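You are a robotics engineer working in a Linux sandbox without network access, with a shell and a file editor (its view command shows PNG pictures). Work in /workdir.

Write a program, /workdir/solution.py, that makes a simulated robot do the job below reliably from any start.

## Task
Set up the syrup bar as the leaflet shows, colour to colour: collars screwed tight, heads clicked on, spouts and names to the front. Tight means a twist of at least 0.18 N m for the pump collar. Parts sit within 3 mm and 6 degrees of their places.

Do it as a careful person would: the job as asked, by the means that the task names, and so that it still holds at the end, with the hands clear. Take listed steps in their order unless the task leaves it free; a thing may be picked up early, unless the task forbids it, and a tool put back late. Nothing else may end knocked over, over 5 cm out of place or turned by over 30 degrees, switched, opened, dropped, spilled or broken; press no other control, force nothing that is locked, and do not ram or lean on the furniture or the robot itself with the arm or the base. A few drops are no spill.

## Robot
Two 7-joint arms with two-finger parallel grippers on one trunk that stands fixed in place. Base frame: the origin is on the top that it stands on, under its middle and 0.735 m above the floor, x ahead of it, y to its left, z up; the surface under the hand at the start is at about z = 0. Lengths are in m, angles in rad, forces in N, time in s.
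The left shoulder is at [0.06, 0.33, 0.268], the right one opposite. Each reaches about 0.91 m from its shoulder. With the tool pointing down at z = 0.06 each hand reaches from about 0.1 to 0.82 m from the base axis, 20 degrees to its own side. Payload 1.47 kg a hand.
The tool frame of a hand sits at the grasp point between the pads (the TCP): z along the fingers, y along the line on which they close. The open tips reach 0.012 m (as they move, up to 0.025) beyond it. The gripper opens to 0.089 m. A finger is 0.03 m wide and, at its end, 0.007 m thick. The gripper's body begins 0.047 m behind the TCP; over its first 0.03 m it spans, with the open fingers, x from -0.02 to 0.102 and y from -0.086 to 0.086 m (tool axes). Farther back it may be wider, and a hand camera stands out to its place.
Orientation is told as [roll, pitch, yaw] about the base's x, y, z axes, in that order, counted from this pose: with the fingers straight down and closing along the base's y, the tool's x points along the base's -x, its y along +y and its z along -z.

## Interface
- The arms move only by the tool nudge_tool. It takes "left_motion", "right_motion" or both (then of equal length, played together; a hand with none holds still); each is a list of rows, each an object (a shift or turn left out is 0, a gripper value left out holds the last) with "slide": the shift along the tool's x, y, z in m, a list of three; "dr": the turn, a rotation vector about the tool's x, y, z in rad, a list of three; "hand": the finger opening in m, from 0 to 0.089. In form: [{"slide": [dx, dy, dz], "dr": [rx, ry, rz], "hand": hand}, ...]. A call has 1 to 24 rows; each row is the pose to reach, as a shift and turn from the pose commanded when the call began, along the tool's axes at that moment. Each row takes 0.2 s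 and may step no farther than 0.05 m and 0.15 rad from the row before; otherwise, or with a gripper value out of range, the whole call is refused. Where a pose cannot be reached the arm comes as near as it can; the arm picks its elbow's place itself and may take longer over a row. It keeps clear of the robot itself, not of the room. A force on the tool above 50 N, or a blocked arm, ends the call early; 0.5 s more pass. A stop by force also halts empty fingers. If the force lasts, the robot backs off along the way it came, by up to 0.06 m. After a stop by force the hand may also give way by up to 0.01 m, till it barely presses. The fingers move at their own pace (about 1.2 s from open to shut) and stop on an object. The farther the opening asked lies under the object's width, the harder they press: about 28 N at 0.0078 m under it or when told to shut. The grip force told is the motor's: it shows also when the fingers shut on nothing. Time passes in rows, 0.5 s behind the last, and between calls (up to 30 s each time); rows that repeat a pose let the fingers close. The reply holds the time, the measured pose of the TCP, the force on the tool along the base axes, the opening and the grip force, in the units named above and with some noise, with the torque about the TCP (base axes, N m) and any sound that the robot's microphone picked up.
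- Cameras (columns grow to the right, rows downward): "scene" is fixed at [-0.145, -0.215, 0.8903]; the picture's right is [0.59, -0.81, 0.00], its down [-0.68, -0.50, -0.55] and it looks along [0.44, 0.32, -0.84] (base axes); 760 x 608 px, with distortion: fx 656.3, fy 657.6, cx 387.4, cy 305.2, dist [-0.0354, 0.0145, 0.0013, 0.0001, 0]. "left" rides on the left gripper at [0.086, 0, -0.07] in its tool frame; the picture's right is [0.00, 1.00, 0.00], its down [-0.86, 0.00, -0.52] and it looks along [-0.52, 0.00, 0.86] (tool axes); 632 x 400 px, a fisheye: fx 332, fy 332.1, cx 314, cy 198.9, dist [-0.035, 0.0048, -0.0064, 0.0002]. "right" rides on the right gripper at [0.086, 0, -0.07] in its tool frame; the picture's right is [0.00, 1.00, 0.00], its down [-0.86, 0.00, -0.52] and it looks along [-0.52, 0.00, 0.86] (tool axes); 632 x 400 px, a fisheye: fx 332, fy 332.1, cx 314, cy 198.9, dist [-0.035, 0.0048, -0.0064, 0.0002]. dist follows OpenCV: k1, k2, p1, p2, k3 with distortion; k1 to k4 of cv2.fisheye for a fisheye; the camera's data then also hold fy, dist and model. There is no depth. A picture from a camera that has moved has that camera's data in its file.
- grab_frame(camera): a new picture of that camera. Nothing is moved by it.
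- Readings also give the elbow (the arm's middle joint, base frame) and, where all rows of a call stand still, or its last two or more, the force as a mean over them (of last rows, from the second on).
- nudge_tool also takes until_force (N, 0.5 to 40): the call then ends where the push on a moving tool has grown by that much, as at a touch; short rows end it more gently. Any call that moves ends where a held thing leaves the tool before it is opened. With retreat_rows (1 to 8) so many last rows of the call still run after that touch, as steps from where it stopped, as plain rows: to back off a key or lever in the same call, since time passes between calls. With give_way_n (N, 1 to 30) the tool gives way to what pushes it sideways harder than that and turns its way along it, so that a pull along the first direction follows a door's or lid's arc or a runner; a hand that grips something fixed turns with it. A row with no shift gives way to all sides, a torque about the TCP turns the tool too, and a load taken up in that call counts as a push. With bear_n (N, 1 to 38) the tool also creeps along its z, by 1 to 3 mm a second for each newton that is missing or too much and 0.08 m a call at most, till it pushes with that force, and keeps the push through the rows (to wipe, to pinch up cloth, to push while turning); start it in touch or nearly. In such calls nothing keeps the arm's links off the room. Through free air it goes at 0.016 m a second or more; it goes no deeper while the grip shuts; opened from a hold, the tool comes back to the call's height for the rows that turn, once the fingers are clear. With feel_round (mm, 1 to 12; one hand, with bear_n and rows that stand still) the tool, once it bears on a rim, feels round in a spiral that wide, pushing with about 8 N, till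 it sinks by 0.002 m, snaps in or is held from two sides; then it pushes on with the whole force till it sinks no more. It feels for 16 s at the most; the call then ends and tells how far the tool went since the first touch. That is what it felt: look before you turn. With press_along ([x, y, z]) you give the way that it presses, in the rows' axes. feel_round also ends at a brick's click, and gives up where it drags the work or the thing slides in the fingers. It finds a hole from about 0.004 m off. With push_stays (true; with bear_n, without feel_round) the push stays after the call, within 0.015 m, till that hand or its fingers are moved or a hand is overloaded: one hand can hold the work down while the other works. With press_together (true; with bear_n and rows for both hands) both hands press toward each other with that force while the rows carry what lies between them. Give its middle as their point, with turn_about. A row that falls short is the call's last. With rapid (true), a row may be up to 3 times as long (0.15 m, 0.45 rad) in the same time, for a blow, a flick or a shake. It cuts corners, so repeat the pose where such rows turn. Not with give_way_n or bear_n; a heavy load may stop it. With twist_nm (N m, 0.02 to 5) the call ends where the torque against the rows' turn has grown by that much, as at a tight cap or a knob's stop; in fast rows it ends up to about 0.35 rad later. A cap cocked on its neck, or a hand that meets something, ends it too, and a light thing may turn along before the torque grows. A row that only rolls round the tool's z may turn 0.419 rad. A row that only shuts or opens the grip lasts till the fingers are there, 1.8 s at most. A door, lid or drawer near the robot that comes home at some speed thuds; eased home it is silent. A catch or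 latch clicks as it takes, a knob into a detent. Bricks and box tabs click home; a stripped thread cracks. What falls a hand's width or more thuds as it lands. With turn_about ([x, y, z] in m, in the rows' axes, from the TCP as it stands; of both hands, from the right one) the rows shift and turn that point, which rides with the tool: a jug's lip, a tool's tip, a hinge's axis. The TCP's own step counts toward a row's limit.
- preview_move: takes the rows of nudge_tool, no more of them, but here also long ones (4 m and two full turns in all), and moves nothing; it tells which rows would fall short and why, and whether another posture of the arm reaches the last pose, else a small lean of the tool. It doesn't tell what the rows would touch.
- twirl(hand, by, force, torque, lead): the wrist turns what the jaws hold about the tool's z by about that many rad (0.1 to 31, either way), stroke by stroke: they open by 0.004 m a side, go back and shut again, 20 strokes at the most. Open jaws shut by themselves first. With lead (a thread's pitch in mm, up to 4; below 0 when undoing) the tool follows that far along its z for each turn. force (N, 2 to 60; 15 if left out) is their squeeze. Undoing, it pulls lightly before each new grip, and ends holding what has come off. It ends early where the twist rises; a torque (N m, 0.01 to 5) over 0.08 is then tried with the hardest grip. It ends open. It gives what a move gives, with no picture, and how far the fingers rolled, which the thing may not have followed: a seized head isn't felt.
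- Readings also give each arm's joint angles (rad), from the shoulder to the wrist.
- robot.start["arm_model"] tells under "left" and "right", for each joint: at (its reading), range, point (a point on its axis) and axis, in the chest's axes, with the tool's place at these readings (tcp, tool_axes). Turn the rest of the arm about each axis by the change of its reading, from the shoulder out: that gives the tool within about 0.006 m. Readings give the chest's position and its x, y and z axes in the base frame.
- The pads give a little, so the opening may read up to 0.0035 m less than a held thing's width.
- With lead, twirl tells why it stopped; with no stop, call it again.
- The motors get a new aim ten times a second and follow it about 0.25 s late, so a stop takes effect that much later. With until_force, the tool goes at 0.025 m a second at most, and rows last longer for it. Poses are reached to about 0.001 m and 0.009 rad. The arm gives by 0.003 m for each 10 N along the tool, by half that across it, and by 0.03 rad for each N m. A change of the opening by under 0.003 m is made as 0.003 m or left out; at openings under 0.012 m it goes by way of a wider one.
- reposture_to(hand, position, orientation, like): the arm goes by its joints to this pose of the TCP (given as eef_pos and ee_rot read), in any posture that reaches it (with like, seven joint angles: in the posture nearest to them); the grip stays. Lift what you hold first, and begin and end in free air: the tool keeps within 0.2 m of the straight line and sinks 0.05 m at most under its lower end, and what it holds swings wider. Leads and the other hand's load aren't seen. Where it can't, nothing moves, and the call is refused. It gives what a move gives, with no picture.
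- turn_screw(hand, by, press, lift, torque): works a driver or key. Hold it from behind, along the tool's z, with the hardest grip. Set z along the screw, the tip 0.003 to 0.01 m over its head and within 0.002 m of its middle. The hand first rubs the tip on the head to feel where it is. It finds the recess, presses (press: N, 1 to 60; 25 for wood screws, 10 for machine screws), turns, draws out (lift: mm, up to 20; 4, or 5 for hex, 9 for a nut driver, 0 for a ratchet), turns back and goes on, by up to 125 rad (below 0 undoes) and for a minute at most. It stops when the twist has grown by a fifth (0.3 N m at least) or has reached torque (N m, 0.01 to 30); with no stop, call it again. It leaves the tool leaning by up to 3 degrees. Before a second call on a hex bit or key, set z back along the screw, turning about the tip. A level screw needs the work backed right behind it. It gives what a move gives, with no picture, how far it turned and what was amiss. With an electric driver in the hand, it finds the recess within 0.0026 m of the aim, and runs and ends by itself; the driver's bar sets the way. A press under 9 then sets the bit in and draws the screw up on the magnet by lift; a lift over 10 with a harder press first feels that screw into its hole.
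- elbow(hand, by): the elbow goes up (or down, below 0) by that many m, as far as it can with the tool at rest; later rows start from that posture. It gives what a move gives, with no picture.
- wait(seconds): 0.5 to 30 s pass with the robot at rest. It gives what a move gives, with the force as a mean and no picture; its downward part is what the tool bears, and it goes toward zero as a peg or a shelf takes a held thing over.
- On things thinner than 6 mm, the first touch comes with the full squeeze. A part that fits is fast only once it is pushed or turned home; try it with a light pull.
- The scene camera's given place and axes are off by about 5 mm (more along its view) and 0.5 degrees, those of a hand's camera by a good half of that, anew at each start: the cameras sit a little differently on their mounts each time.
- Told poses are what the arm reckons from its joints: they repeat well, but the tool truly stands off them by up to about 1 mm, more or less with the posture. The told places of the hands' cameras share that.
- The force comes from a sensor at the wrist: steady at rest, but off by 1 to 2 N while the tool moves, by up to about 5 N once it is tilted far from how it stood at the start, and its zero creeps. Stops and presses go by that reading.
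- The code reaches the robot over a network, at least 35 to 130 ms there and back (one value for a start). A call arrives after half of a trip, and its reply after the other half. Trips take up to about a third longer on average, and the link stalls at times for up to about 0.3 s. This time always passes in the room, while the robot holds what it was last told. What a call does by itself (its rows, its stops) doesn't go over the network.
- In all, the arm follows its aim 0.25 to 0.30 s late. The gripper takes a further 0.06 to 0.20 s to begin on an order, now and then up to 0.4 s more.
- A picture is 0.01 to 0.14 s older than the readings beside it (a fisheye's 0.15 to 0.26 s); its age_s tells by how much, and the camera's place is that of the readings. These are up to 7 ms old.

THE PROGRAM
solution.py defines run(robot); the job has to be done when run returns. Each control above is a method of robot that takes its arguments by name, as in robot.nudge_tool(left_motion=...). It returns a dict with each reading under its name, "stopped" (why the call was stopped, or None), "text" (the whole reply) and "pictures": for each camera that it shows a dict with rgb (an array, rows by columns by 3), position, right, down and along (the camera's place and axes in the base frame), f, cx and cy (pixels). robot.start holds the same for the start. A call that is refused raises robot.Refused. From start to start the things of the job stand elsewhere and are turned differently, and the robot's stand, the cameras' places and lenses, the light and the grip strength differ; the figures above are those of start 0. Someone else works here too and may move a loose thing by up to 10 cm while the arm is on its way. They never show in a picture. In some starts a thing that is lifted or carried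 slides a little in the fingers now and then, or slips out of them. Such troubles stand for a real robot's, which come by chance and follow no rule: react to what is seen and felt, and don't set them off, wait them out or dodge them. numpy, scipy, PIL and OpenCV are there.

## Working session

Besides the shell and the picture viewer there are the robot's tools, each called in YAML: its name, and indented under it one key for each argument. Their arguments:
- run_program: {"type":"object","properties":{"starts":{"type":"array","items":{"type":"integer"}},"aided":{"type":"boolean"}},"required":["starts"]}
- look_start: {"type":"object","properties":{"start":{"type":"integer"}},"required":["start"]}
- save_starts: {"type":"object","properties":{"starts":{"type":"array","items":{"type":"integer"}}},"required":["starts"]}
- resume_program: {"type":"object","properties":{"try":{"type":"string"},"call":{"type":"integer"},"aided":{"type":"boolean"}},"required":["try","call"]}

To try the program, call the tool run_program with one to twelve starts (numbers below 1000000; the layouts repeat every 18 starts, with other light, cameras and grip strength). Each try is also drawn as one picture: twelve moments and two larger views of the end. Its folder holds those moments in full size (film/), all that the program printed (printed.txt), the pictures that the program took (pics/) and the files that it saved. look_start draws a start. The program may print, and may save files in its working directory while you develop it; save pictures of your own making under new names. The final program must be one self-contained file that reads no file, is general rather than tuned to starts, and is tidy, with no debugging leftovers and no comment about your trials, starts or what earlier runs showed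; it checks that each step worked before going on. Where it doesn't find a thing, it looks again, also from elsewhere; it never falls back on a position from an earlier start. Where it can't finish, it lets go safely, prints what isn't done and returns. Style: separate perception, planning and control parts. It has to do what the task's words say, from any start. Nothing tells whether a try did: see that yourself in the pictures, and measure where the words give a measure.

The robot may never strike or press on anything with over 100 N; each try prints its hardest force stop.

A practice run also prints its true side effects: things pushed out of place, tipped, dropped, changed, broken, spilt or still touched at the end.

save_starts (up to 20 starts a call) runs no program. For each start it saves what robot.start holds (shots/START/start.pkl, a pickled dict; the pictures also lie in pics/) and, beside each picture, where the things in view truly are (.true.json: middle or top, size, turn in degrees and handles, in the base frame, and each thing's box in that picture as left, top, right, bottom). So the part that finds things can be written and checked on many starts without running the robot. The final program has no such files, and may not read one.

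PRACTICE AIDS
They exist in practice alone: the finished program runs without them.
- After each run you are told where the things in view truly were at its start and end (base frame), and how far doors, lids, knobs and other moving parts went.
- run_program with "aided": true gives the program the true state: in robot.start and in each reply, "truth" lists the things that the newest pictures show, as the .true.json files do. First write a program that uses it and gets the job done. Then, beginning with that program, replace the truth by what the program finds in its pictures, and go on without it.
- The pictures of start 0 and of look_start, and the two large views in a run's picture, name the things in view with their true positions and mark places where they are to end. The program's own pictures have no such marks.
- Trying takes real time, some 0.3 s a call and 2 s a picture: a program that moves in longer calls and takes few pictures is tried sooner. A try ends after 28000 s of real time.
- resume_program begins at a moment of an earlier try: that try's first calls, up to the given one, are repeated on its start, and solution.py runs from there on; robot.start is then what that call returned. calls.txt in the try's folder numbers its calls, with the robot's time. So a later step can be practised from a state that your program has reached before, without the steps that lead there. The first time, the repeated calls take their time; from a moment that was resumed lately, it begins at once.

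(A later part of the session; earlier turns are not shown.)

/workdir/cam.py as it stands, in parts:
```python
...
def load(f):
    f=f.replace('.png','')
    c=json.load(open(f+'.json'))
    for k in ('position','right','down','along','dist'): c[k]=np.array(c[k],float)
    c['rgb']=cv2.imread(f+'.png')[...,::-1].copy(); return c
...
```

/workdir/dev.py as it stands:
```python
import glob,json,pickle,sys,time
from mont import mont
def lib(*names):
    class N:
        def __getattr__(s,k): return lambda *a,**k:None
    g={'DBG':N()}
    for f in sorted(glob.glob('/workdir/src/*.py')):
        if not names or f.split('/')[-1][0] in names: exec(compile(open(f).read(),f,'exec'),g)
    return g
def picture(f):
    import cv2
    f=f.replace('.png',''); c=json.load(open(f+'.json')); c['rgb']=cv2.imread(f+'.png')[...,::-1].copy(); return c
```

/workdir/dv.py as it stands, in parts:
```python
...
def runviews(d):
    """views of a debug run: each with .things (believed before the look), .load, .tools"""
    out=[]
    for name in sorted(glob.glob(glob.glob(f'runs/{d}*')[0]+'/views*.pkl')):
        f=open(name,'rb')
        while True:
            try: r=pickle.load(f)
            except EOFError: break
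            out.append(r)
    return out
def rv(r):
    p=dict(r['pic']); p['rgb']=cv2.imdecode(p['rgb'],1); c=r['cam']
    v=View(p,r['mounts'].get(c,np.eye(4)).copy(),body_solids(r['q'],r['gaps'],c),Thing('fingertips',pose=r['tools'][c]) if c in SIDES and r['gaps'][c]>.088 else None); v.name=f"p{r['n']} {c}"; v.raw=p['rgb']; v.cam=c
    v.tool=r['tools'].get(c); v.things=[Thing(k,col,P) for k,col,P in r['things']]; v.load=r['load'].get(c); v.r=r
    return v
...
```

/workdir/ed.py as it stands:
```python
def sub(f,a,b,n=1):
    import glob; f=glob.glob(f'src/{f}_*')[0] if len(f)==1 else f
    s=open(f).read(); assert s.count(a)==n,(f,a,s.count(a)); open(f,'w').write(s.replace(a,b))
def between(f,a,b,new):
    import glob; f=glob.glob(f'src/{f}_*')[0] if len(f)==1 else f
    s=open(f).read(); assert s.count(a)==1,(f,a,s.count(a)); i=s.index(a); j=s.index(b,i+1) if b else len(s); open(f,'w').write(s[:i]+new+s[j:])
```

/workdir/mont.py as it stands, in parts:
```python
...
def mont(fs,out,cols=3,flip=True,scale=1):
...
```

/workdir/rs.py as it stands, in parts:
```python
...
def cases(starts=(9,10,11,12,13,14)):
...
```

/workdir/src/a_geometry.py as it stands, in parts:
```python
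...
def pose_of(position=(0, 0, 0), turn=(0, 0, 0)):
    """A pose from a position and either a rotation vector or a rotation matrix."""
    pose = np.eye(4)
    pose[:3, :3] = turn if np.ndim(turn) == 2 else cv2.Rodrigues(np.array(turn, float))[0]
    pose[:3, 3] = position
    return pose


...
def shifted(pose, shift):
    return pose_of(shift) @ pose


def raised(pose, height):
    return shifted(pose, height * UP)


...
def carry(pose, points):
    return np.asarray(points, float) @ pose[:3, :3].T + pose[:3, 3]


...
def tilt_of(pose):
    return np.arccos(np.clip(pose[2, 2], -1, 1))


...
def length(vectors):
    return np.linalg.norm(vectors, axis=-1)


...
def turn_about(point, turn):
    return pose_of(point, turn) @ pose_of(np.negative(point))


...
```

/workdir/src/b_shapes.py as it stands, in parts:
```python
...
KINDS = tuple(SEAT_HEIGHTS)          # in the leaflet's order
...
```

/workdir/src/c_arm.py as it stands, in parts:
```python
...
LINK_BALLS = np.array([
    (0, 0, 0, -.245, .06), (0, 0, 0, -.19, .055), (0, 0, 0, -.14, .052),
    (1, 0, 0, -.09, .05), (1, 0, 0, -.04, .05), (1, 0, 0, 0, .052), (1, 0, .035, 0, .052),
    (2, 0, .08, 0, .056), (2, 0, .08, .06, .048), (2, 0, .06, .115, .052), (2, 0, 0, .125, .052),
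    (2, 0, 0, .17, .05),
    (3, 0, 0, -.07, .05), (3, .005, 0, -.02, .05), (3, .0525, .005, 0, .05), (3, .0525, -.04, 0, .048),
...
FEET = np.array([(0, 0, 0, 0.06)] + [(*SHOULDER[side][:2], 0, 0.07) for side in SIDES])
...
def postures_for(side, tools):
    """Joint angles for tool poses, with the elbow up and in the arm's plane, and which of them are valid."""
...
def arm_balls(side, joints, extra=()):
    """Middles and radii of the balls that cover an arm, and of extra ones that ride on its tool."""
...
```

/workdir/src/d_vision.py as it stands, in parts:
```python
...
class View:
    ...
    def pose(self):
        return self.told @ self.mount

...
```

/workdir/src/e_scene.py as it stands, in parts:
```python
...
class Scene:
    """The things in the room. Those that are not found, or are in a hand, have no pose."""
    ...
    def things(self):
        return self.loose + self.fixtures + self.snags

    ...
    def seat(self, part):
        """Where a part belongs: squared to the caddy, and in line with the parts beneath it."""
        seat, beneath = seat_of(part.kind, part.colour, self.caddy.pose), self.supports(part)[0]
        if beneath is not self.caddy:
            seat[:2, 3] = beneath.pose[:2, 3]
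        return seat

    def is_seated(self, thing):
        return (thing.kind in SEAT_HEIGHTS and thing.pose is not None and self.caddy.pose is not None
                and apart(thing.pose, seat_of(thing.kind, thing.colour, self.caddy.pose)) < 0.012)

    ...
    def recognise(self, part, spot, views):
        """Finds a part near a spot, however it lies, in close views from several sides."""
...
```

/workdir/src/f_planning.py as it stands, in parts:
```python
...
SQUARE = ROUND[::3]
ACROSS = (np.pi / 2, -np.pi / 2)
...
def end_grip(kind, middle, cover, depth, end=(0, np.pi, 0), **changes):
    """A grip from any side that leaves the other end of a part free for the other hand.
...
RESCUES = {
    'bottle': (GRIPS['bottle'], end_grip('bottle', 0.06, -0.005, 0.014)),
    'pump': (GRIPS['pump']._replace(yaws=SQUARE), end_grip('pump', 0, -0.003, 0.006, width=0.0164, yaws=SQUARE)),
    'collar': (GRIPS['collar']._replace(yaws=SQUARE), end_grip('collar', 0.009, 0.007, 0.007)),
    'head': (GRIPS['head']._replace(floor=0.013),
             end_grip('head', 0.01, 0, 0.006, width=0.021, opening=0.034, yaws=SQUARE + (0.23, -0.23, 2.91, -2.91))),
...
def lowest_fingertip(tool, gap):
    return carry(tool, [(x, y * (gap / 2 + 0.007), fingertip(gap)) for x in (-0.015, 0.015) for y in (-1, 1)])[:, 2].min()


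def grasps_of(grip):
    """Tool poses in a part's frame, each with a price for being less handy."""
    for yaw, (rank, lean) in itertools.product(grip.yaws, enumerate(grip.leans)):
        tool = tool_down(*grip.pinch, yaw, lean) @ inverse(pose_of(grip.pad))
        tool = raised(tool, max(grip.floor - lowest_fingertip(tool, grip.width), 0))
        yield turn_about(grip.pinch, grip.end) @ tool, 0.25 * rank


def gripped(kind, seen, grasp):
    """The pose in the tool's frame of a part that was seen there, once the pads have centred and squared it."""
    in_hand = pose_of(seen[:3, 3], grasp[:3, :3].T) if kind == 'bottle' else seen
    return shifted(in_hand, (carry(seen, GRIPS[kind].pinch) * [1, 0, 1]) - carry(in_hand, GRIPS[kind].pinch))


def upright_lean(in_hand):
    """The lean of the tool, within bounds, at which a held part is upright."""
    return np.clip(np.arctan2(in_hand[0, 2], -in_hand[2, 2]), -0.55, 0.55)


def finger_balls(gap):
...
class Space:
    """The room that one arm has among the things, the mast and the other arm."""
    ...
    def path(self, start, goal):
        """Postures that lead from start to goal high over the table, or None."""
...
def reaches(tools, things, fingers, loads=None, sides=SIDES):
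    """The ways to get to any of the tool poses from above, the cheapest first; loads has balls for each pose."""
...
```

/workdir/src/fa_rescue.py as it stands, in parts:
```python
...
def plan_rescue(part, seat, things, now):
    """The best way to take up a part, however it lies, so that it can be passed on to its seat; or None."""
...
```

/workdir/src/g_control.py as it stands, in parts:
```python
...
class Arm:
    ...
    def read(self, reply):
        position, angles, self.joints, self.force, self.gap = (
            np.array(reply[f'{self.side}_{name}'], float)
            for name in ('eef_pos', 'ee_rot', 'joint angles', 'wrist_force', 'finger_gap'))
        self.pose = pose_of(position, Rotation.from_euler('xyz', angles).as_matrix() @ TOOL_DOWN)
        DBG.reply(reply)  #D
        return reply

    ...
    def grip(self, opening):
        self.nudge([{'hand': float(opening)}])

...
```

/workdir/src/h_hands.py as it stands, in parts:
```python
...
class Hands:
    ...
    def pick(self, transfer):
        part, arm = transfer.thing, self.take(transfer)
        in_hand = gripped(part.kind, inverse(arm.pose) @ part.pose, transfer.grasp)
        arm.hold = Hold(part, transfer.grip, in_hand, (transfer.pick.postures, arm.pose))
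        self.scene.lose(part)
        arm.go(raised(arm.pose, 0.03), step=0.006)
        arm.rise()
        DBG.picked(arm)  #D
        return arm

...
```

```bash
cd /workdir && cat > x.py <<'E'
from ed import *
between('f',"def gripped(","def upright_lean",'''def gripped(kind, grip, seen, grasp):
    """The pose in the tool's frame of a part that was seen there, once the pads have centred and squared it."""
    in_hand = pose_of(seen[:3, 3], grasp[:3, :3].T) if kind == 'bottle' else seen
    return shifted(in_hand, carry(seen, grip.pinch) * [1, 0, 1] - carry(in_hand, grip.pinch))


''')
sub('h',"gripped(part.kind, inverse","gripped(part.kind, transfer.grip, inverse")
E
python3 x.py; for s in 1 3 6 8 9 12 13 15; do echo == $s; grep -B1 "out of sight" runs/027_start$s/log.txt | grep found | sed 's/  */ /g' | awk '{k=$4 $5} !(k in S){S[k]=1; print}' | cut -c1-150; done; cat mont.py
```

```text
== 1
 645 p73 found yellow pump 0.58 [473.8 256.5 18.9] 106 err [-1.4 -0.1 -0.5] true 116.0 106
 1430 p184 found green collar 0.6 [ 110. -266.6 25.3] 140 err [-1.2 -1.5 -0.6] true 135.0 90
== 3
 1122 p129 found red head 0.79 [279.4 -41.1 11.2] 83 err [-0.2 0.6 0.1] true 82.0 83
 1221 p143 found yellow head 0.78 [337. 357. 11.2] 83 err [0.2 0.3 0.1] true -111.0 83
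 2075 p260 found green card 0.82 [464.1 -5.5 1.5] 90 err [-0.8 -0.3 -0.5] true -74.0 90
 2091 p262 found red card [0. 0.6] [ 414.4 -234. 5. ] 0 err [-0.6 -0. 0. ] true -96.0 0
== 6
 1060 p124 found yellow head 0.8 [322.8 -81.5 11.2] 83 err [-0.1 -0.2 0.1] true -43.0 83
 1600 p196 found green card [0.8 1.6] [449.4 -22.7 5. ] 0 err [-0.6 0.3 -0. ] true -97.0 0
== 8
 1646 p187 found red card 0.77 [353. -76. 1.5] 90 err [ 0.4 -1. -0.5] true -179.0 90
== 9
 482 p59 found green pump 0.53 [407.2 232.6 15.6] 90 err [ 0.2 -0.8 -0.4] true -84.0 89
== 12
 488 p59 found green pump 0.72 [410.5 155.5 12.9] 85 err [ 0.1 -0.2 0.1] true -165.0 85
 1943 p227 found red head 0.82 [409.5 -15.3 23.8] 180 err [-0.1 -0.3 -0.2] true -144.0 180
 2479 p292 found red card [0. 1.72] [ 384.6 -221.4 5. ] 0 err [-0.4 0.6 0. ] true -93.0 0
== 13
 949 p109 found yellow collar 0.68 [78.9 -5.7 18. ] 180 err [-1.1 0.3 0. ] true 58.0 180
== 15
 478 p60 found green pump 0.6 [291.7 323.1 35.9] 78 err [-0.2 -0.5 1.2] true -54.0 76
import cv2,numpy as np,sys
def mont(fs,out,cols=3,flip=True,scale=1):
    ims=[]
    for f in fs:
        i=cv2.imread(f) if isinstance(f,str) else f
        if flip and i.shape[0]==400: i=i[::-1,::-1].copy()
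        if isinstance(f,str): cv2.putText(i,f.split('/')[-1],(5,i.shape[0]-8),0,0.5,(255,255,0),1)
        ims.append(i)
    h,w=ims[0].shape[:2]
    ims=[cv2.resize(i,(int(w*scale),int(h*scale)),interpolation=cv2.INTER_AREA if scale<1 else cv2.INTER_CUBIC) for i in ims]
    while len(ims)%cols: ims.append(ims[0]*0)
    cv2.imwrite(out,np.vstack([np.hstack(ims[i:i+cols]) for i in range(0,len(ims),cols)]))
if __name__=='__main__': mont(sys.argv[3:],'v/a.png',int(sys.argv[1]),True,float(sys.argv[2]))
```

```bash
cd /workdir && cat > uc.py <<'E'
"""collect unreachable cases: uc.py run:pic:colour:kind ..."""
from dv import *
import re
def scene_of(r):
    S=Scene()
    for t,u in zip(S.things,r['things']): t.pose=u[2]
    return S
def top(S,p,extra=(),R=.2,px=500):
    im=np.full((px,px,3),235,np.uint8); c=carry(p.pose,p.corners).mean(0)
    f=lambda P:np.round(np.c_[-(P[:,1]-c[1]),-(P[:,0]-c[0])]/R*px/2+px/2).astype(np.int32)
    col={'red':(0,0,220),'green':(0,160,0),'yellow':(0,190,220),'black':(0,0,0)}
    for t in S.things:
        if t.pose is None: continue
        for s in t.solids: cv2.polylines(im,[cv2.convexHull(f(carry(t.pose,s.corners)))],True,(255,0,255) if t is p else col.get(s.paint,(130,110,90)),2 if t is p else 1)
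    for b in FEET: cv2.circle(im,tuple(f(b[None,:3])[0].tolist()),int(b[3]/R*px/2),(255,0,0),1)
    cv2.putText(im,f'{p} {(c*1000).round()} {np.degrees(tilt_of(p.pose)):.0f}',(5,15),0,.5,(0,0,0),1); cv2.rectangle(im,(0,0),(px-1,px-1),(0,0,0)); return im
def load_cases(f='cases.pkl'):
    for name,poses,i in pickle.load(open(f,'rb')) if os.path.exists(f) else []:
        S=Scene()
        for t,P in zip(S.things,poses): t.pose=P
        yield name,S,S.things[i]
if __name__=='__main__':
    C=pickle.load(open('cases.pkl','rb')) if os.path.exists('cases.pkl') else []; ims=[]
    for a in sys.argv[1:]:
        run,n,col,kind=a.split(':'); n=int(n); R={r['n']:r for r in runviews(run+'/')}; S=scene_of(R[n]); p=S.parts[kind][col]
        line=[l for l in open(f'runs/{run}/log.txt') if f' p{n} ' in l and f'found {col} {kind}' in l][0]
        L=open(f'runs/{run}/log.txt').read().split(line)[0]; spot=np.array(re.findall(rf'spot {col} {kind} \[(.*?)\]',L)[-1].split(),float)
        S.recognise(p,spot,[rv(R[k]) for k in (n-2,n-1,n)])
        C.append((a,[t.pose for t in S.things],S.things.index(p))); ims.append(top(S,p))
    pickle.dump(C,open('cases.pkl','wb')); mont(ims,'v/a.png',4,False,.8)
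E
python3 uc.py 027_start1:73:yellow:pump 027_start1:184:green:collar 027_start3:143:yellow:head 027_start6:124:yellow:head 027_start8:187:red:card 027_start9:59:green:pump 027_start12:59:green:pump 027_start13:109:yellow:collar 027_start15:60:green:pump 027_start12:227:red:head
```

```text
Traceback (most recent call last):
  File "/workdir/uc.py", line 25, in <module>
    run,n,col,kind=a.split(':'); n=int(n); R={r['n']:r for r in runviews(run+'/')}; S=scene_of(R[n]); p=S.parts[kind][col]
                                                                                               ~^^^
KeyError: 73
```

View /workdir/v/a.png

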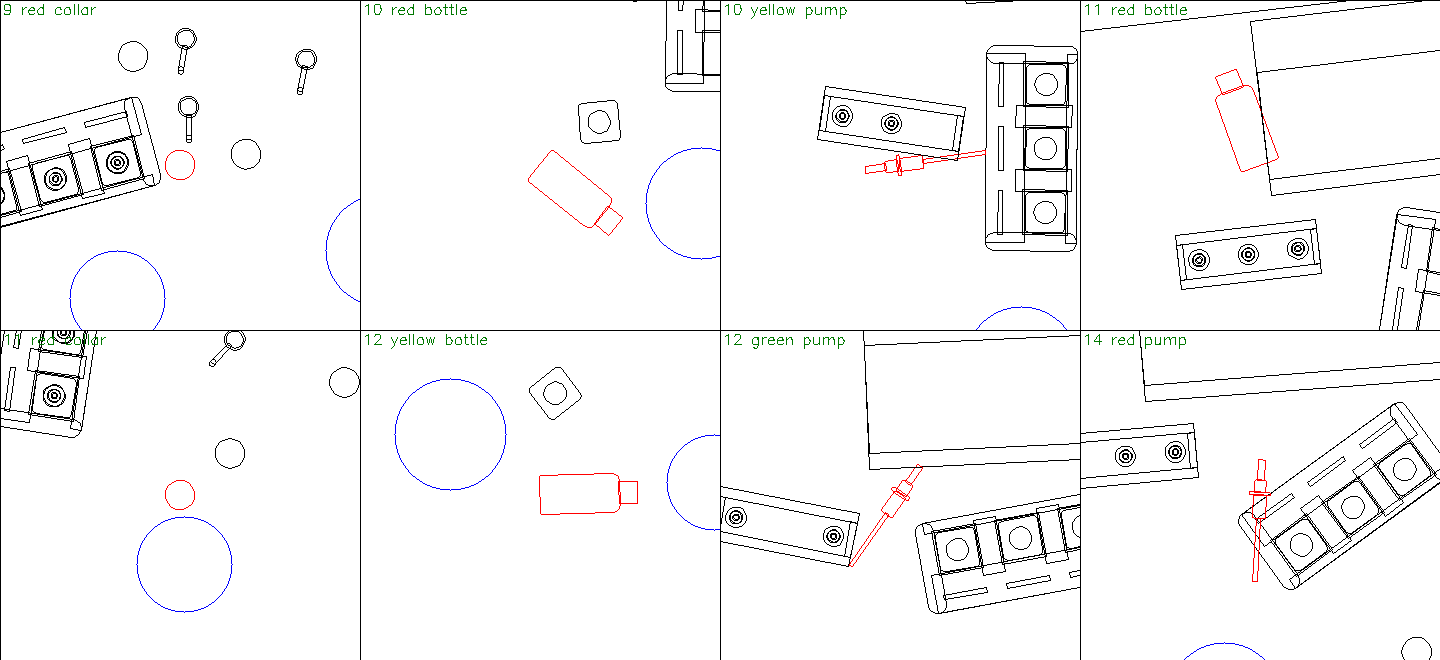

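```bash
cd /workdir && sed -i "s|glob.glob(f'runs/{d}\*')\[0\]|sorted(glob.glob(f'runs/{d}*'))[0]|" dv.py && sed -i "s|runviews(run+'/')|runviews(run)|" uc.py && sed -i 's|runs/$1\*/log|runs/$1/log|' lg && python3 uc.py 027_start1:73:yellow:pump 027_start1:184:green:collar 027_start3:143:yellow:head 027_start6:124:yellow:head 027_start8:187:red:card 027_start9:59:green:pump 027_start12:59:green:pump 027_start13:109:yellow:collar 027_start15:60:green:pump 027_start12:227:red:head
```

```text
(no output)
```

View /workdir/v/a.png

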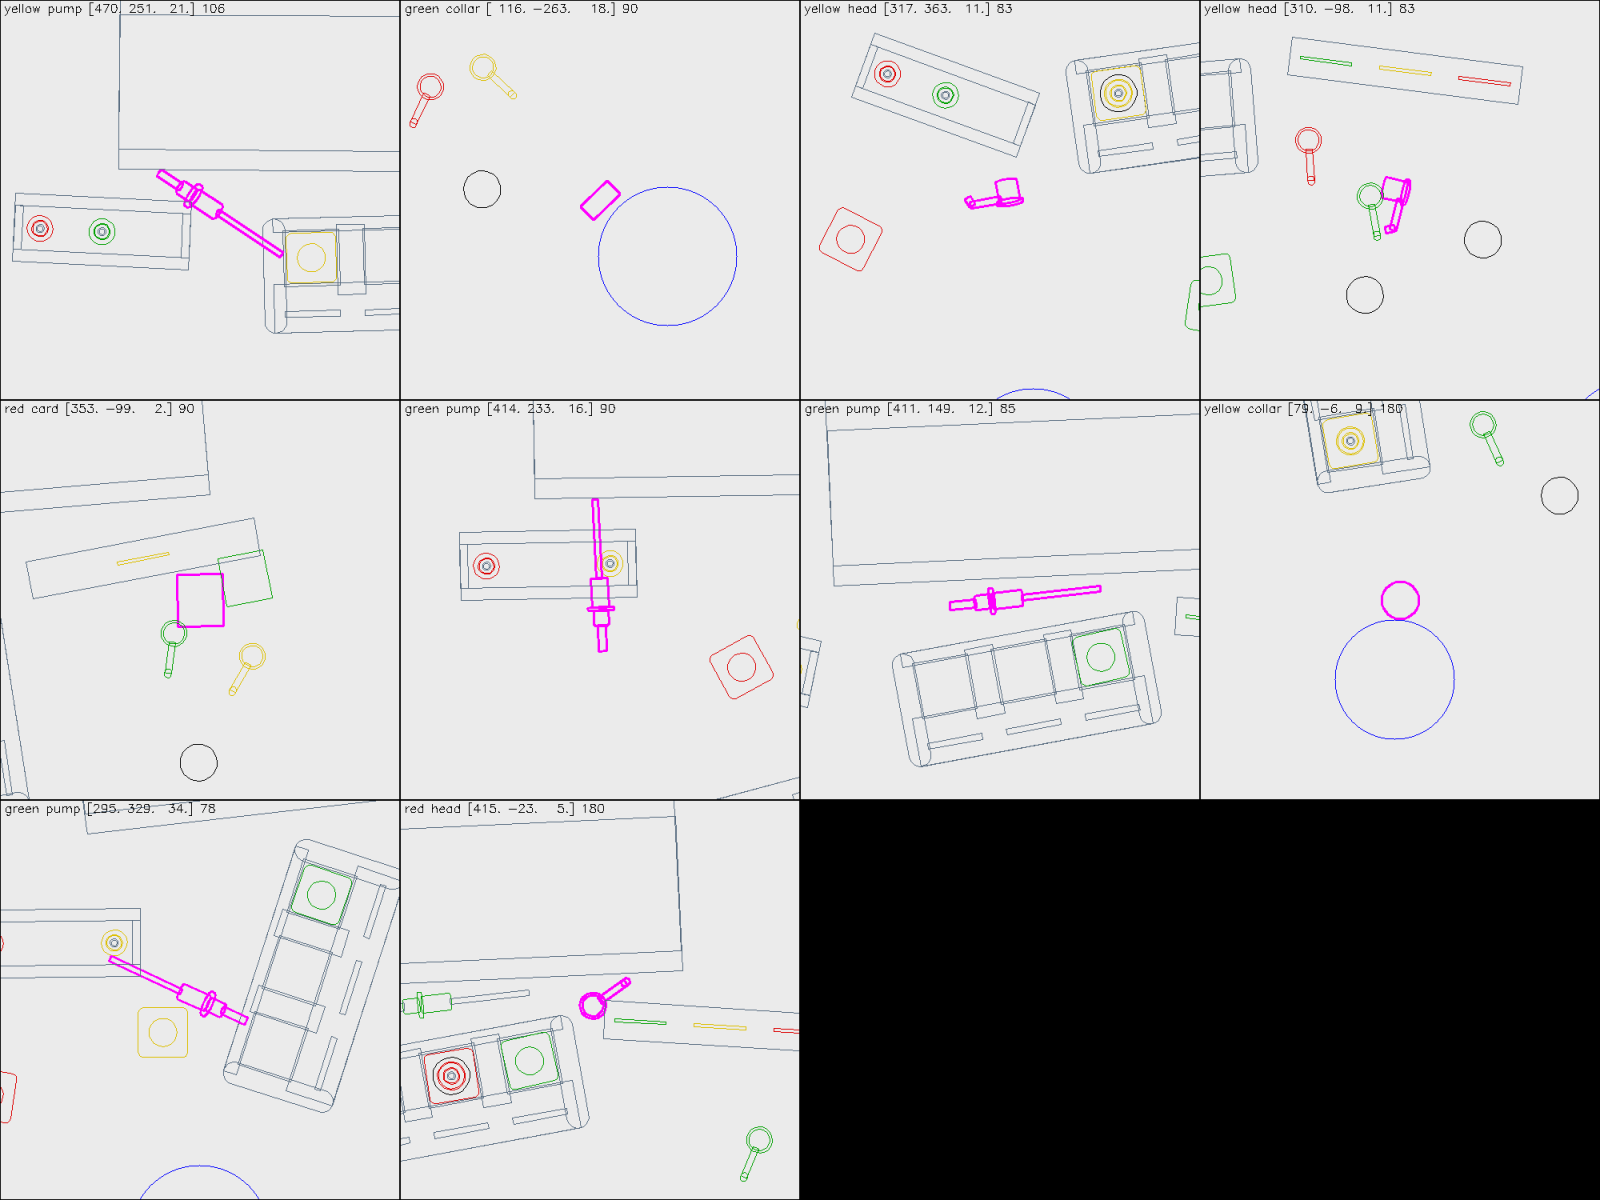

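```bash
cd /workdir && ls -d runs/*/log.txt | wc -l; for f in runs/*/log.txt; do awk -v f=$f '/ took /{t=$1; w=$4" "$5; z=$0} /reply.*held thing left/{print f, t, $1, w, $4,$5,$6,$7}' $f; done | sed 's|runs/||; s|/log.txt||'
```

```text
61
019_start130 1021 1024 green card stopped in row 5
019_start131 494 629 red pump stopped (left hand): the
023_start131 495 500 yellow collar stopped (right hand): the
023_start176 232 234 red bottle stopped in row 6
023_start176 1222 1226 green card stopped in row 7
025_start2 352 355 green bottle stopped in row 6
027_start13 122 125 yellow bottle stopped in row 4
027_start13 1821 1823 green head stopped in row 6
027_start13 2186 2189 green card stopped in row 7
027_start15 2702 2780 red card stopped in row 1
027_start6 1976 2001 red card stopped in row 1
```

```bash
cd /workdir && cat > x.py <<'E'
from uc import *
import rs
C=pickle.load(open('cases.pkl','rb'))
if len(C)==10:
    for s,S,p in rs.cases():
        if f'{s} {p}' in ('9 red collar','10 red bottle','10 yellow pump','11 red bottle','11 red collar','12 yellow bottle','12 green pump','14 red pump'): C.append((f'026_{s}',[t.pose for t in S.things],S.things.index(p)))
    pickle.dump(C,open('cases.pkl','wb'))
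NOW=rs.NOW
X={'pump':[end_grip('pump',0.036,0.012,0.004,(0,0,0),width=.008,opening=.022,yaws=SQUARE),end_grip('pump',-0.05,0.015,0.003,width=.0055,opening=.02,yaws=SQUARE),end_grip('pump',-0.1,0.015,0.003,width=.0055,opening=.02,yaws=SQUARE)],
 'bottle':[end_grip('bottle',0.112,0.01,0.008,(0,0,0),width=.028,opening=.045)],'head':[end_grip('head',0.012,0.012,0.006,(0,np.pi/2,0),width=.0238,opening=.036,yaws=ACROSS)],'collar':[end_grip('collar',0.009,0.012,0.0,(0,np.pi/2,0),width=.018,opening=.032,yaws=ACROSS)],'card':[]}
for name,S,p in load_cases():
    things=[t for t in S.things if t is not p and not (t.kind in KINDS and not S.is_seated(t) and KINDS.index(t.kind)<=KINDS.index(p.kind))]
    out=[]
    for gi,grip in enumerate(list(RESCUES[p.kind])+X[p.kind]):
        for roll in (0,.25,-.25,.5,-.5):
            tools=[p.pose@g@turn_about(grip.pad,(roll,0,0)) for g,_ in grasps_of(grip) if abs((p.pose@g)[2,1])<.3]
            tools=[raised(t,max(0,-lowest_fingertip(t,grip.width))) for t in tools if t[2,2]<-.55 and lowest_fingertip(t,grip.width)>-.005]
            n=len(reaches(tools,things,finger_balls(grip.opening))) if tools else 0
            if n: out.append(f'g{gi}r{roll}:{n}')
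    print(name,p,bool(plan_rescue(p,S.seat(p),things,NOW)),' '.join(out),flush=True)
E
python3 x.py
```

```text
027_start1:73:yellow:pump yellow pump False g3r0:2 g3r0.25:3 g3r-0.25:2 g3r0.5:4 g3r-0.5:2
027_start1:184:green:collar green collar True g1r0:4 g1r0.25:4 g1r-0.25:6 g1r0.5:2 g1r-0.5:3
027_start3:143:yellow:head yellow head False g1r0.25:2 g1r-0.25:3 g1r0.5:1 g1r-0.5:2 g2r-0.25:1
027_start6:124:yellow:head yellow head True g1r0:41 g1r0.25:31 g1r-0.25:32 g1r0.5:16 g1r-0.5:16
027_start8:187:red:card red card True g4r0:12 g6r0:12 g8r0:12
027_start9:59:green:pump green pump False g2r0:14 g2r0.25:7 g2r-0.25:9 g2r0.5:5 g2r-0.5:8
027_start12:59:green:pump green pump False g2r0:28 g2r0.25:6 g2r-0.25:9 g3r0:12
027_start13:109:yellow:collar yellow collar False 
027_start15:60:green:pump green pump True g1r0:7 g1r0.25:4 g1r-0.25:4 g1r0.5:2 g1r-0.5:4 g2r0:5 g3r0:4 g3r0.25:2 g3r-0.25:3 g3r-0.5:1
027_start12:227:red:head red head False g1r0.25:5 g1r-0.25:2 g1r0.5:1
026_9 red collar True g1r0:2 g1r0.25:3 g1r-0.25:5
026_10 red bottle True g1r0:3 g1r0.25:7 g1r-0.25:4 g1r0.5:3 g1r-0.5:3 g2r0:1 g2r0.25:2 g2r-0.25:2 g2r0.5:5 g2r-0.5:5
026_10 yellow pump False g2r0:2 g2r0.25:2 g2r-0.25:6 g2r-0.5:4
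026_11 red bottle False g2r0.5:3 g2r-0.5:2
026_11 red collar False 
026_12 yellow bottle False g1r0.25:2 g1r-0.25:2 g1r0.5:3 g1r-0.5:5 g2r0:2 g2r0.25:2 g2r-0.25:1 g2r0.5:6 g2r-0.5:3
026_12 green pump False g1r0:1 g1r-0.25:1 g3r-0.5:1
026_14 red pump False g1r0.25:1 g1r-0.25:4 g2r0:12 g2r0.25:10 g2r-0.25:11 g2r0.5:5 g2r-0.5:7 g3r-0.25:1 g4r0:1 g4r0.25:2 g4r-0.25:3 g4r-0.5:2
```

```bash
cd /workdir && grep -h "out of reach, appr" runs/*/log.txt | sed 's/.*can.: //' | sed 's/row [0-9]*//g; s/short by.*//' | sort | uniq -c; grep -l "out of reach, appr" runs/*/log.txt; cat > x.py <<'E'
from uc import *
R=runviews('027_start1'); r=R[211]; S=scene_of(r); T=r['tools']['right']; print(r['q'], T)
for h in (0,.02,.036,.06,.1,.15,.2):
    q,ok=postures_for('right',[raised(T,h)]); sp=Space('right',[],finger_balls(.037)); m,ra=arm_balls('right',q,sp.riding); low,far=sp.links<=2,sp.links>=5
    G=(length(m[:,far,None]-m[:,None,low])-ra[far,None]-ra[low])[0]; i,j=np.unravel_index(G.argmin(),G.shape); print(h,q,ok,G.min().round(4),LINK_BALLS[np.flatnonzero(far)[i]] if np.flatnonzero(far)[i]<len(LINK_BALLS) else 'finger',LINK_BALLS[j])
E
python3 x.py; sed -n 10,14p runs/027_start1/log.txt; grep -n -B3 -A2 "out of reach" runs/027_start8/log.txt | cut -c1-250
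```

```text
     59 " (: the arm would meet the robot's body; 
      1 ' (: joint 7 at its end (1 is at the shoulder); 
      1 ' (: the arm is stretched; 
     19 ' (: the arm would meet the other arm; 
runs/019_start138/log.txt
runs/020_start0/log.txt
runs/026_start13/log.txt
runs/027_start1/log.txt
runs/027_start13/log.txt
runs/027_start8/log.txt
{'left': array([-0.77, -0.54, -0.02,  1.98, -0.01,  1.7 ,  0.01]), 'right': array([ 0.76, -0.45,  0.06,  3.1 ,  0.06,  0.96,  0.02])} [[ 0.66  0.68 -0.33  0.13]
 [ 0.6  -0.73 -0.31 -0.25]
 [-0.45  0.   -0.89  0.03]
 [ 0.    0.    0.    1.  ]]
0 [[ 0.81 -0.45  0.    3.1   0.03  0.96  0.04]] [ True] 0.0212 finger [ 0.    0.    0.   -0.24  0.06]
0.02 [[ 0.81 -0.56  0.    3.09  0.03  1.08  0.04]] [ True] 0.023 finger [ 0.    0.    0.   -0.24  0.06]
0.036 [[ 0.8  -0.64  0.    3.07  0.03  1.18  0.04]] [ True] 0.0276 finger [ 0.    0.    0.   -0.24  0.06]
0.06 [[ 0.8  -0.73  0.    3.04  0.02  1.3   0.05]] [ True] 0.0262 finger [ 0.    0.    0.   -0.19  0.06]
0.1 [[ 0.8  -0.84  0.    2.97  0.02  1.49  0.05]] [ True] 0.0294 finger [ 0.    0.    0.   -0.14  0.05]
0.15 [[ 0.8  -0.91  0.    2.85  0.02  1.67  0.05]] [ True] 0.0314 finger [ 1.    0.    0.   -0.09  0.05]
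0.2 [[ 0.8  -0.93  0.    2.71  0.02  1.82  0.06]] [ True] 0.0314 finger [ 1.    0.    0.   -0.04  0.05]
  129 p16  TROUBLE <run_path>.Trouble: tossed yellow bottle
  190 p27  spot yellow bottle [0.148 0.204 0.005] 0.4
  207 p27     reply None {'right hand out of reach, approached as far as the arm can': 'row 2 (row 2: the arm would meet the other arm; short by 0.018 m and 0.0 rad)'}
  207 p27  TROUBLE <run_path>.Trouble: the right hand did not get through: out of reach
  287 p38  spot yellow bottle [0.148 0.204 0.005] 0.4
67-  539 p65  REFUSED right [-0.607 -0.691  0.63   1.525 -1.827 -0.3    2.292] [ 0.85 -0.47  0.    2.05 -0.    1.56  0.15]
68-  541 p65  MOVED red syrup pump [0.446, 0.03, 0.834] -> [0.463, -0.125, 0.883] -165.0 125
69-  541 p65  REFUSED right [-1.625 -0.922  0.246  1.206 -1.484 -0.998  3.056] [ 0.85 -0.47  0.    2.05 -0.    1.56  0.15]
70:  542 p65     reply None {'right hand out of reach, approached as far as the arm can': 'row 1 (row 1: joint 7 at its end (1 is at the shoulder); short by 0.024 m and 0.105 rad)'}
71:  542 p65  TROUBLE <run_path>.Trouble: the right hand did not get through: out of reach
72-  545 p65  REFUSED right [-1.627 -0.923  0.244  1.203 -1.492 -0.995  3.065] [-0.8  -0.77  0.16  1.49 -0.99 -0.14  2.09]
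73-  547 p65  MOVED red syrup pump [0.463, -0.125, 0.883] -> [0.394, -0.11, 0.966] -165.0 138
```

```bash
cd /workdir && sed -n 52,90p runs/027_start8/log.txt | sed 's/  */ /g' | cut -c1-200; grep -c REFUSED runs/027*/log.txt; grep -h passed runs/027*/log.txt | sed 's/  */ /g' | cut -c1-200
```

```text
 502 p62 MOVED red syrup pump [0.335, 0.256, 0.242] -> [0.275, -0.004, 0.337] 62.0 45
 510 p64 shown red pump 0.26/0.39 [266.2 -25.3 358.6] -29.0 31.5 err [-4. -5.6 -5.7] true 63.0 45 inh [12.3 0.1 20.4]
 515 p65 shown red pump 0.25/0.52 [266.3 -24.9 358.1] -29.1 31.5 err [-3.9 -5.2 -6.2] true 63.0 45 inh [12.3 0.1 20.4]
 520 p65 passed red pump r [260.7 -40.4 383.4] F [-0.4 -1.7 1. ] gap 0.0149 q [-0.4 -0.6 0.7 2. -2.3 -1.3 2.2]
 532 p65 MOVED red syrup pump [0.275, -0.004, 0.337] -> [0.424, 0.114, 0.61] 167.0 101
 532 p65 REFUSED right [ 0.037 -0.529 0.445 2.037 -1.529 -0.337 1.522] [ 0.44 -0.5 0.23 2.04 -0.77 0.61 0.85]
 534 p65 MOVED red syrup pump [0.424, 0.114, 0.61] -> [0.463, 0.081, 0.649] 168.0 105
 534 p65 REFUSED right [-0.297 -0.604 0.611 1.876 -1.751 -0.337 1.941] [ 0.44 -0.5 0.23 2.04 -0.77 0.61 0.85]
 535 p65 MOVED red syrup pump [0.463, 0.081, 0.649] -> [0.497, 0.037, 0.654] 159.0 102
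 535 p65 REFUSED right [-0.792 -0.787 0.735 1.676 -1.916 -0.593 2.433] [ 0.44 -0.5 0.23 2.04 -0.77 0.61 0.85]
 536 p65 MOVED red syrup pump [0.497, 0.037, 0.654] -> [0.522, -0.006, 0.63] 131.0 95
 536 p65 REFUSED right [-1.059 -0.853 0.761 1.518 -2.03 -0.815 2.693] [ 0.44 -0.5 0.23 2.04 -0.77 0.61 0.85]
 537 p65 MOVED red syrup pump [0.522, -0.006, 0.63] -> [0.53, -0.042, 0.575] 69.0 83
 537 p65 REFUSED right [-1.225 -0.848 0.815 1.417 -2.119 -1.031 2.808] [ 0.85 -0.47 0. 2.05 -0. 1.56 0.15]
 539 p65 MOVED red syrup pump [0.53, -0.042, 0.575] -> [0.446, 0.03, 0.834] -175.0 125
 539 p65 REFUSED right [-0.607 -0.691 0.63 1.525 -1.827 -0.3 2.292] [ 0.85 -0.47 0. 2.05 -0. 1.56 0.15]
 541 p65 MOVED red syrup pump [0.446, 0.03, 0.834] -> [0.463, -0.125, 0.883] -165.0 125
 541 p65 REFUSED right [-1.625 -0.922 0.246 1.206 -1.484 -0.998 3.056] [ 0.85 -0.47 0. 2.05 -0. 1.56 0.15]
 542 p65 reply None {'right hand out of reach, approached as far as the arm can': 'row 1 (row 1: joint 7 at its end (1 is at the shoulder); short by 0.024 m and 0.105 rad)'}
 542 p65 TROUBLE <run_path>.Trouble: the right hand did not get through: out of reach
 545 p65 REFUSED right [-1.627 -0.923 0.244 1.203 -1.492 -0.995 3.065] [-0.8 -0.77 0.16 1.49 -0.99 -0.14 2.09]
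 547 p65 MOVED red syrup pump [0.463, -0.125, 0.883] -> [0.394, -0.11, 0.966] -165.0 138
 547 p65 REFUSED right [-1.536 -0.89 0.171 1.241 -1.288 -0.871 2.88 ] [-0.8 -0.77 0.16 1.49 -0.99 -0.14 2.09]
 548 p65 MOVED red syrup pump [0.394, -0.11, 0.966] -> [0.329, -0.135, 1.029] -163.0 150
 548 p65 REFUSED right [-1.511 -0.874 0.099 1.295 -1.101 -0.766 2.775] [-0.8 -0.77 0.16 1.49 -0.99 -0.14 2.09]
 549 p65 MOVED red syrup pump [0.329, -0.135, 1.029] -> [0.291, -0.2, 1.069] -161.0 155
 549 p65 REFUSED right [-1.321 -0.815 0.096 1.297 -1.206 -0.55 2.754] [-0.8 -0.77 0.16 1.49 -0.99 -0.14 2.09]
 551 p65 MOVED red syrup pump [0.291, -0.2, 1.069] -> [0.289, -0.277, 1.074] -160.0 149
 554 p65 MOVED red syrup pump [0.289, -0.277, 1.074] -> [0.523, -0.338, 0.761] -111.0 90
 565 p68 shown red pump 0.74/0.65 [280.4 -79.6 352.3] -49.8 13.0 err [-0.2 -0.9 1.2] true 46.0 13 inh [ 8.1 -1.3 60.6]
 565 p68 held red pump 0.57/0.00 [280.4 -79.6 352.4] -49.8 13.0 err [-0.2 -0.9 1.2] true 46.0 13 inh [ 8.1 -1.3 60.6]
 579 p69 held red pump 0.46/0.00 [257.9 163.9 324.7] 69.0 0.2 err [ 0.9 -0.2 0.7] true 164.0 0 inh [ 8.6 -0.3 60. ]
 579 p69 fit red bottle 0.79/0.62 [257.4 163.7 14. ] 97.2 0.0 err [ 0.4 -0.3 -0. ] true 9.0 0
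 585 p70 held red pump 0.80/0.00 [256.4 164. 251.2] 68.6 0.3 err [ 1.5 -0.8 1.3] true 164.0 1 inh [ 9.5 0.1 60.4]
 585 p70 fit red bottle 0.89/0.59 [257.1 163.6 14. ] 97.2 0.0 err [ 0.1 -0.4 -0. ] true 9.0 0
 586 p70 over red pump r [251.8 165.9 276.5] F [-0.1 -0.4 -0.6] gap 0.0149 q [ 1.2 0.2 0.1 1.7 -0.3 1.3 -1.4]
 596 p70 down 0.9 True red pump r [251.7 166.1 164.6] F [-0.3 -0.3 0.5] gap 0.0149 q [ 1.3 0.3 0. 1.9 -0.3 1. -1.3]
 599 p71 fit red pump 0.86/0.27 [257.2 163.8 136.5] 69.4 0.0 err [ 1.2 -0.2 0.5] true 165.0 0
 599 p71 verify [0.1 0.2 0.5] -29.4 red pump
runs/027_start1/log.txt:3
runs/027_start12/log.txt:0
runs/027_start13/log.txt:4
runs/027_start15/log.txt:7
runs/027_start3/log.txt:2
runs/027_start6/log.txt:4
runs/027_start8/log.txt:11
runs/027_start9/log.txt:4
 492 p50 passed yellow bottle l [340.3 1. 418.4] F [-1.2 -0.2 -0.6] gap 0.0497 q [-0. -0.8 0.4 2.6 -1.5 -0.6 1.3]
 317 p36 passed green bottle l [279.5 0.8 360.3] F [-1.4 -0.7 1.1] gap 0.0495 q [ 0.8 -0.8 0.1 2.7 0.5 0.6 -0.4]
 1555 p187 passed red collar r [276.8 -35.3 367.5] F [ 0.6 -1.1 0.1] gap 0.0371 q [ 0.3 -1.1 0.3 2.7 1.2 0.9 -0.2]
 2138 p249 passed red head r [358.1 -56.6 424.1] F [-0.4 0.2 0.6] gap 0.0257 q [-0. -0.3 0.2 2.2 1.2 1.7 -0.9]
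 2212 p257 reply stopped in row 1 (right hand): the force on the tool passed its limit at 50 N (the readings are from after the stop); the commanded pose is now the me {'heard': 'snap'}
 2406 p281 passed green card l [280.9 1.6 359.2] F [-0.7 2.3 1. ] gap 0.0519 q [ 0.3 -0.4 0.1 2.3 0.9 1.5 1.4]
 514 p53 passed yellow bottle l [280.6 -0. 360.3] F [-0.2 -0.5 0.2] gap 0.0497 q [ 0.8 -0.8 0.1 2.7 0.5 0.6 -0.4]
 719 p82 passed yellow pump r [258.3 -42.3 381.7] F [-0.5 0. 0.1] gap 0.0144 q [-0.3 -0.7 0.5 2.3 -2.1 -1.2 2.1]
 2111 p245 passed green head l [341.6 -0.3 420.6] F [-2.9 -1.6 1.4] gap 0.0256 q [ 0. -0.6 0.3 2.6 1.7 1.3 -2. ]
 2916 p340 passed red card l [280.4 -1. 359.7] F [-0.6 -1.2 1.9] gap 0.052 q [ 0.8 -0.8 0.1 2.7 0.5 0.6 -0.4]
 2951 p343 passed red card r [313.2 -49.2 416.9] F [-2.3 2. -1.7] gap 0.052 q [-0. -0.7 0.1 2.7 -1.5 -1. 1.3]
 290 p36 passed green bottle r [264.3 -35.8 386.7] F [0.6 0.1 1.1] gap 0.0498 q [-0.2 -0.7 0.5 2.3 -2.1 -1.2 2. ]
 1446 p187 passed red collar r [316.6 -29.3 428.4] F [-6.3 1.3 6.2] gap 0.0228 q [-0.4 -0.8 0.5 2.3 -1.9 -1.1 3. ]
 1688 p210 passed red collar r [339.6 -34. 420.9] F [ 0. -0.4 -0.5] gap 0.0369 q [-0.1 -0.6 0.3 2.6 1.7 1.6 -0.3]
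 2000 p239 passed red head l [280.2 0.7 360.3] F [ 0.6 0.7 -0.7] gap 0.0255 q [ 0.9 -0.8 0.1 2.7 0.3 0.5 0.7]
 2780 p320 passed red card r [266.6 -39.9 381.3] F [ 0.1 -0.8 1.3] gap 0.0429 q [ 0.3 -0.9 0.2 2.5 0.8 1.2 -0.7]
 2850 p327 passed red card r [321.8 -41.1 429.9] F [-0.2 -1.7 2.3] gap 0.0479 q [-0.3 -0.9 0.4 2.3 -2. -0.8 1. ]
 283 p36 passed yellow bottle l [339.5 -0.1 419.8] F [ 0.7 1.2 -0.2] gap 0.0496 q [ 0.2 -0.4 0.2 2.2 1.1 1.4 -0.6]
 508 p67 passed yellow pump r [303.2 -35.2 390.5] F [-2. 0.5 -1.3] gap 0.0149 q [ 0.2 -0.3 0.1 2.1 0.8 1.6 1.4]
 829 p100 passed yellow collar r [319.8 -34.8 417.5] F [-1.9 1.3 -2.8] gap 0.0367 q [-0.1 -0.7 0.3 2.7 -1.4 -1. 1.3]
 301 p36 passed yellow bottle l [279.4 -0.9 360.2] F [0. 0.3 0.7] gap 0.0496 q [ 0.8 -0.8 0.1 2.7 0.4 0.6 -0.4]
 500 p65 passed yellow pump r [260. -47.2 386.5] F [-0.3 -1.1 0.4] gap 0.0143 q [ 2. -0.7 -0.4 2.3 2.3 -1. -0.8]
 774 p94 passed yellow collar l [341.6 -1.3 420.4] F [0.6 0.8 0.8] gap 0.0372 q [ 0.1 -0.6 0.2 2.5 1.7 1.3 -2. ]
 2000 p249 passed red card l [279.7 -6.3 365. ] F [-2.5 0.7 0.7] gap 0.0501 q [ 0.7 -0.8 0.2 2.6 0.4 0.6 -1.1]
 309 p36 passed red bottle l [280. 0.6 360.1] F [0. 0.2 0.4] gap 0.0496 q [ 0.3 -0.5 0.2 2.3 1. 1.4 -0.3]
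 520 p65 passed red pump r [260.7 -40.4 383.4] F [-0.4 -1.7 1. ] gap 0.0149 q [-0.4 -0.6 0.7 2. -2.3 -1.3 2.2]
 1053 p117 passed red head l [280.1 -0.2 358.7] F [-1.3 -0.9 1.8] gap 0.0256 q [ 0.9 -0.8 0. 2.7 0.2 0.5 -1.7]
 281 p36 passed green bottle r [264.5 -36.2 389.8] F [-2.4 1.3 0.9] gap 0.0496 q [-0.3 -0.6 0.5 2.2 -2.1 -1.2 2.1]
 1472 p182 passed red collar r [338.3 -38.8 419.4] F [-0.2 -0.8 0.8] gap 0.0372 q [-0.1 -0.7 0.3 2.6 1.6 1.5 -2. ]
 1813 p217 passed red head l [341.4 -1.5 420.9] F [-2.7 0.6 0.1] gap 0.0256 q [ 0. -0.6 0.3 2.6 1.8 1.4 -2.2]
 2058 p247 passed green card r [305.5 -42.1 379.6] F [-1.4 -1.6 0.4] gap 0.052 q [ 0.2 -0.4 0.1 2.1 0.8 1.6 1.4]
 2082 p250 passed green card l [339.9 -0.9 418.2] F [-0.8 0.1 0. ] gap 0.052 q [ 0.1 -0.5 0.2 2.4 1.5 1.4 -1.3]
 2988 p378 passed red card l [346.8 18.4 398. ] F [-0.6 -0.2 -0.1] gap 0.048 q [ 1. -0.8 -0.4 2.6 1.4 0.6 0.7]
```

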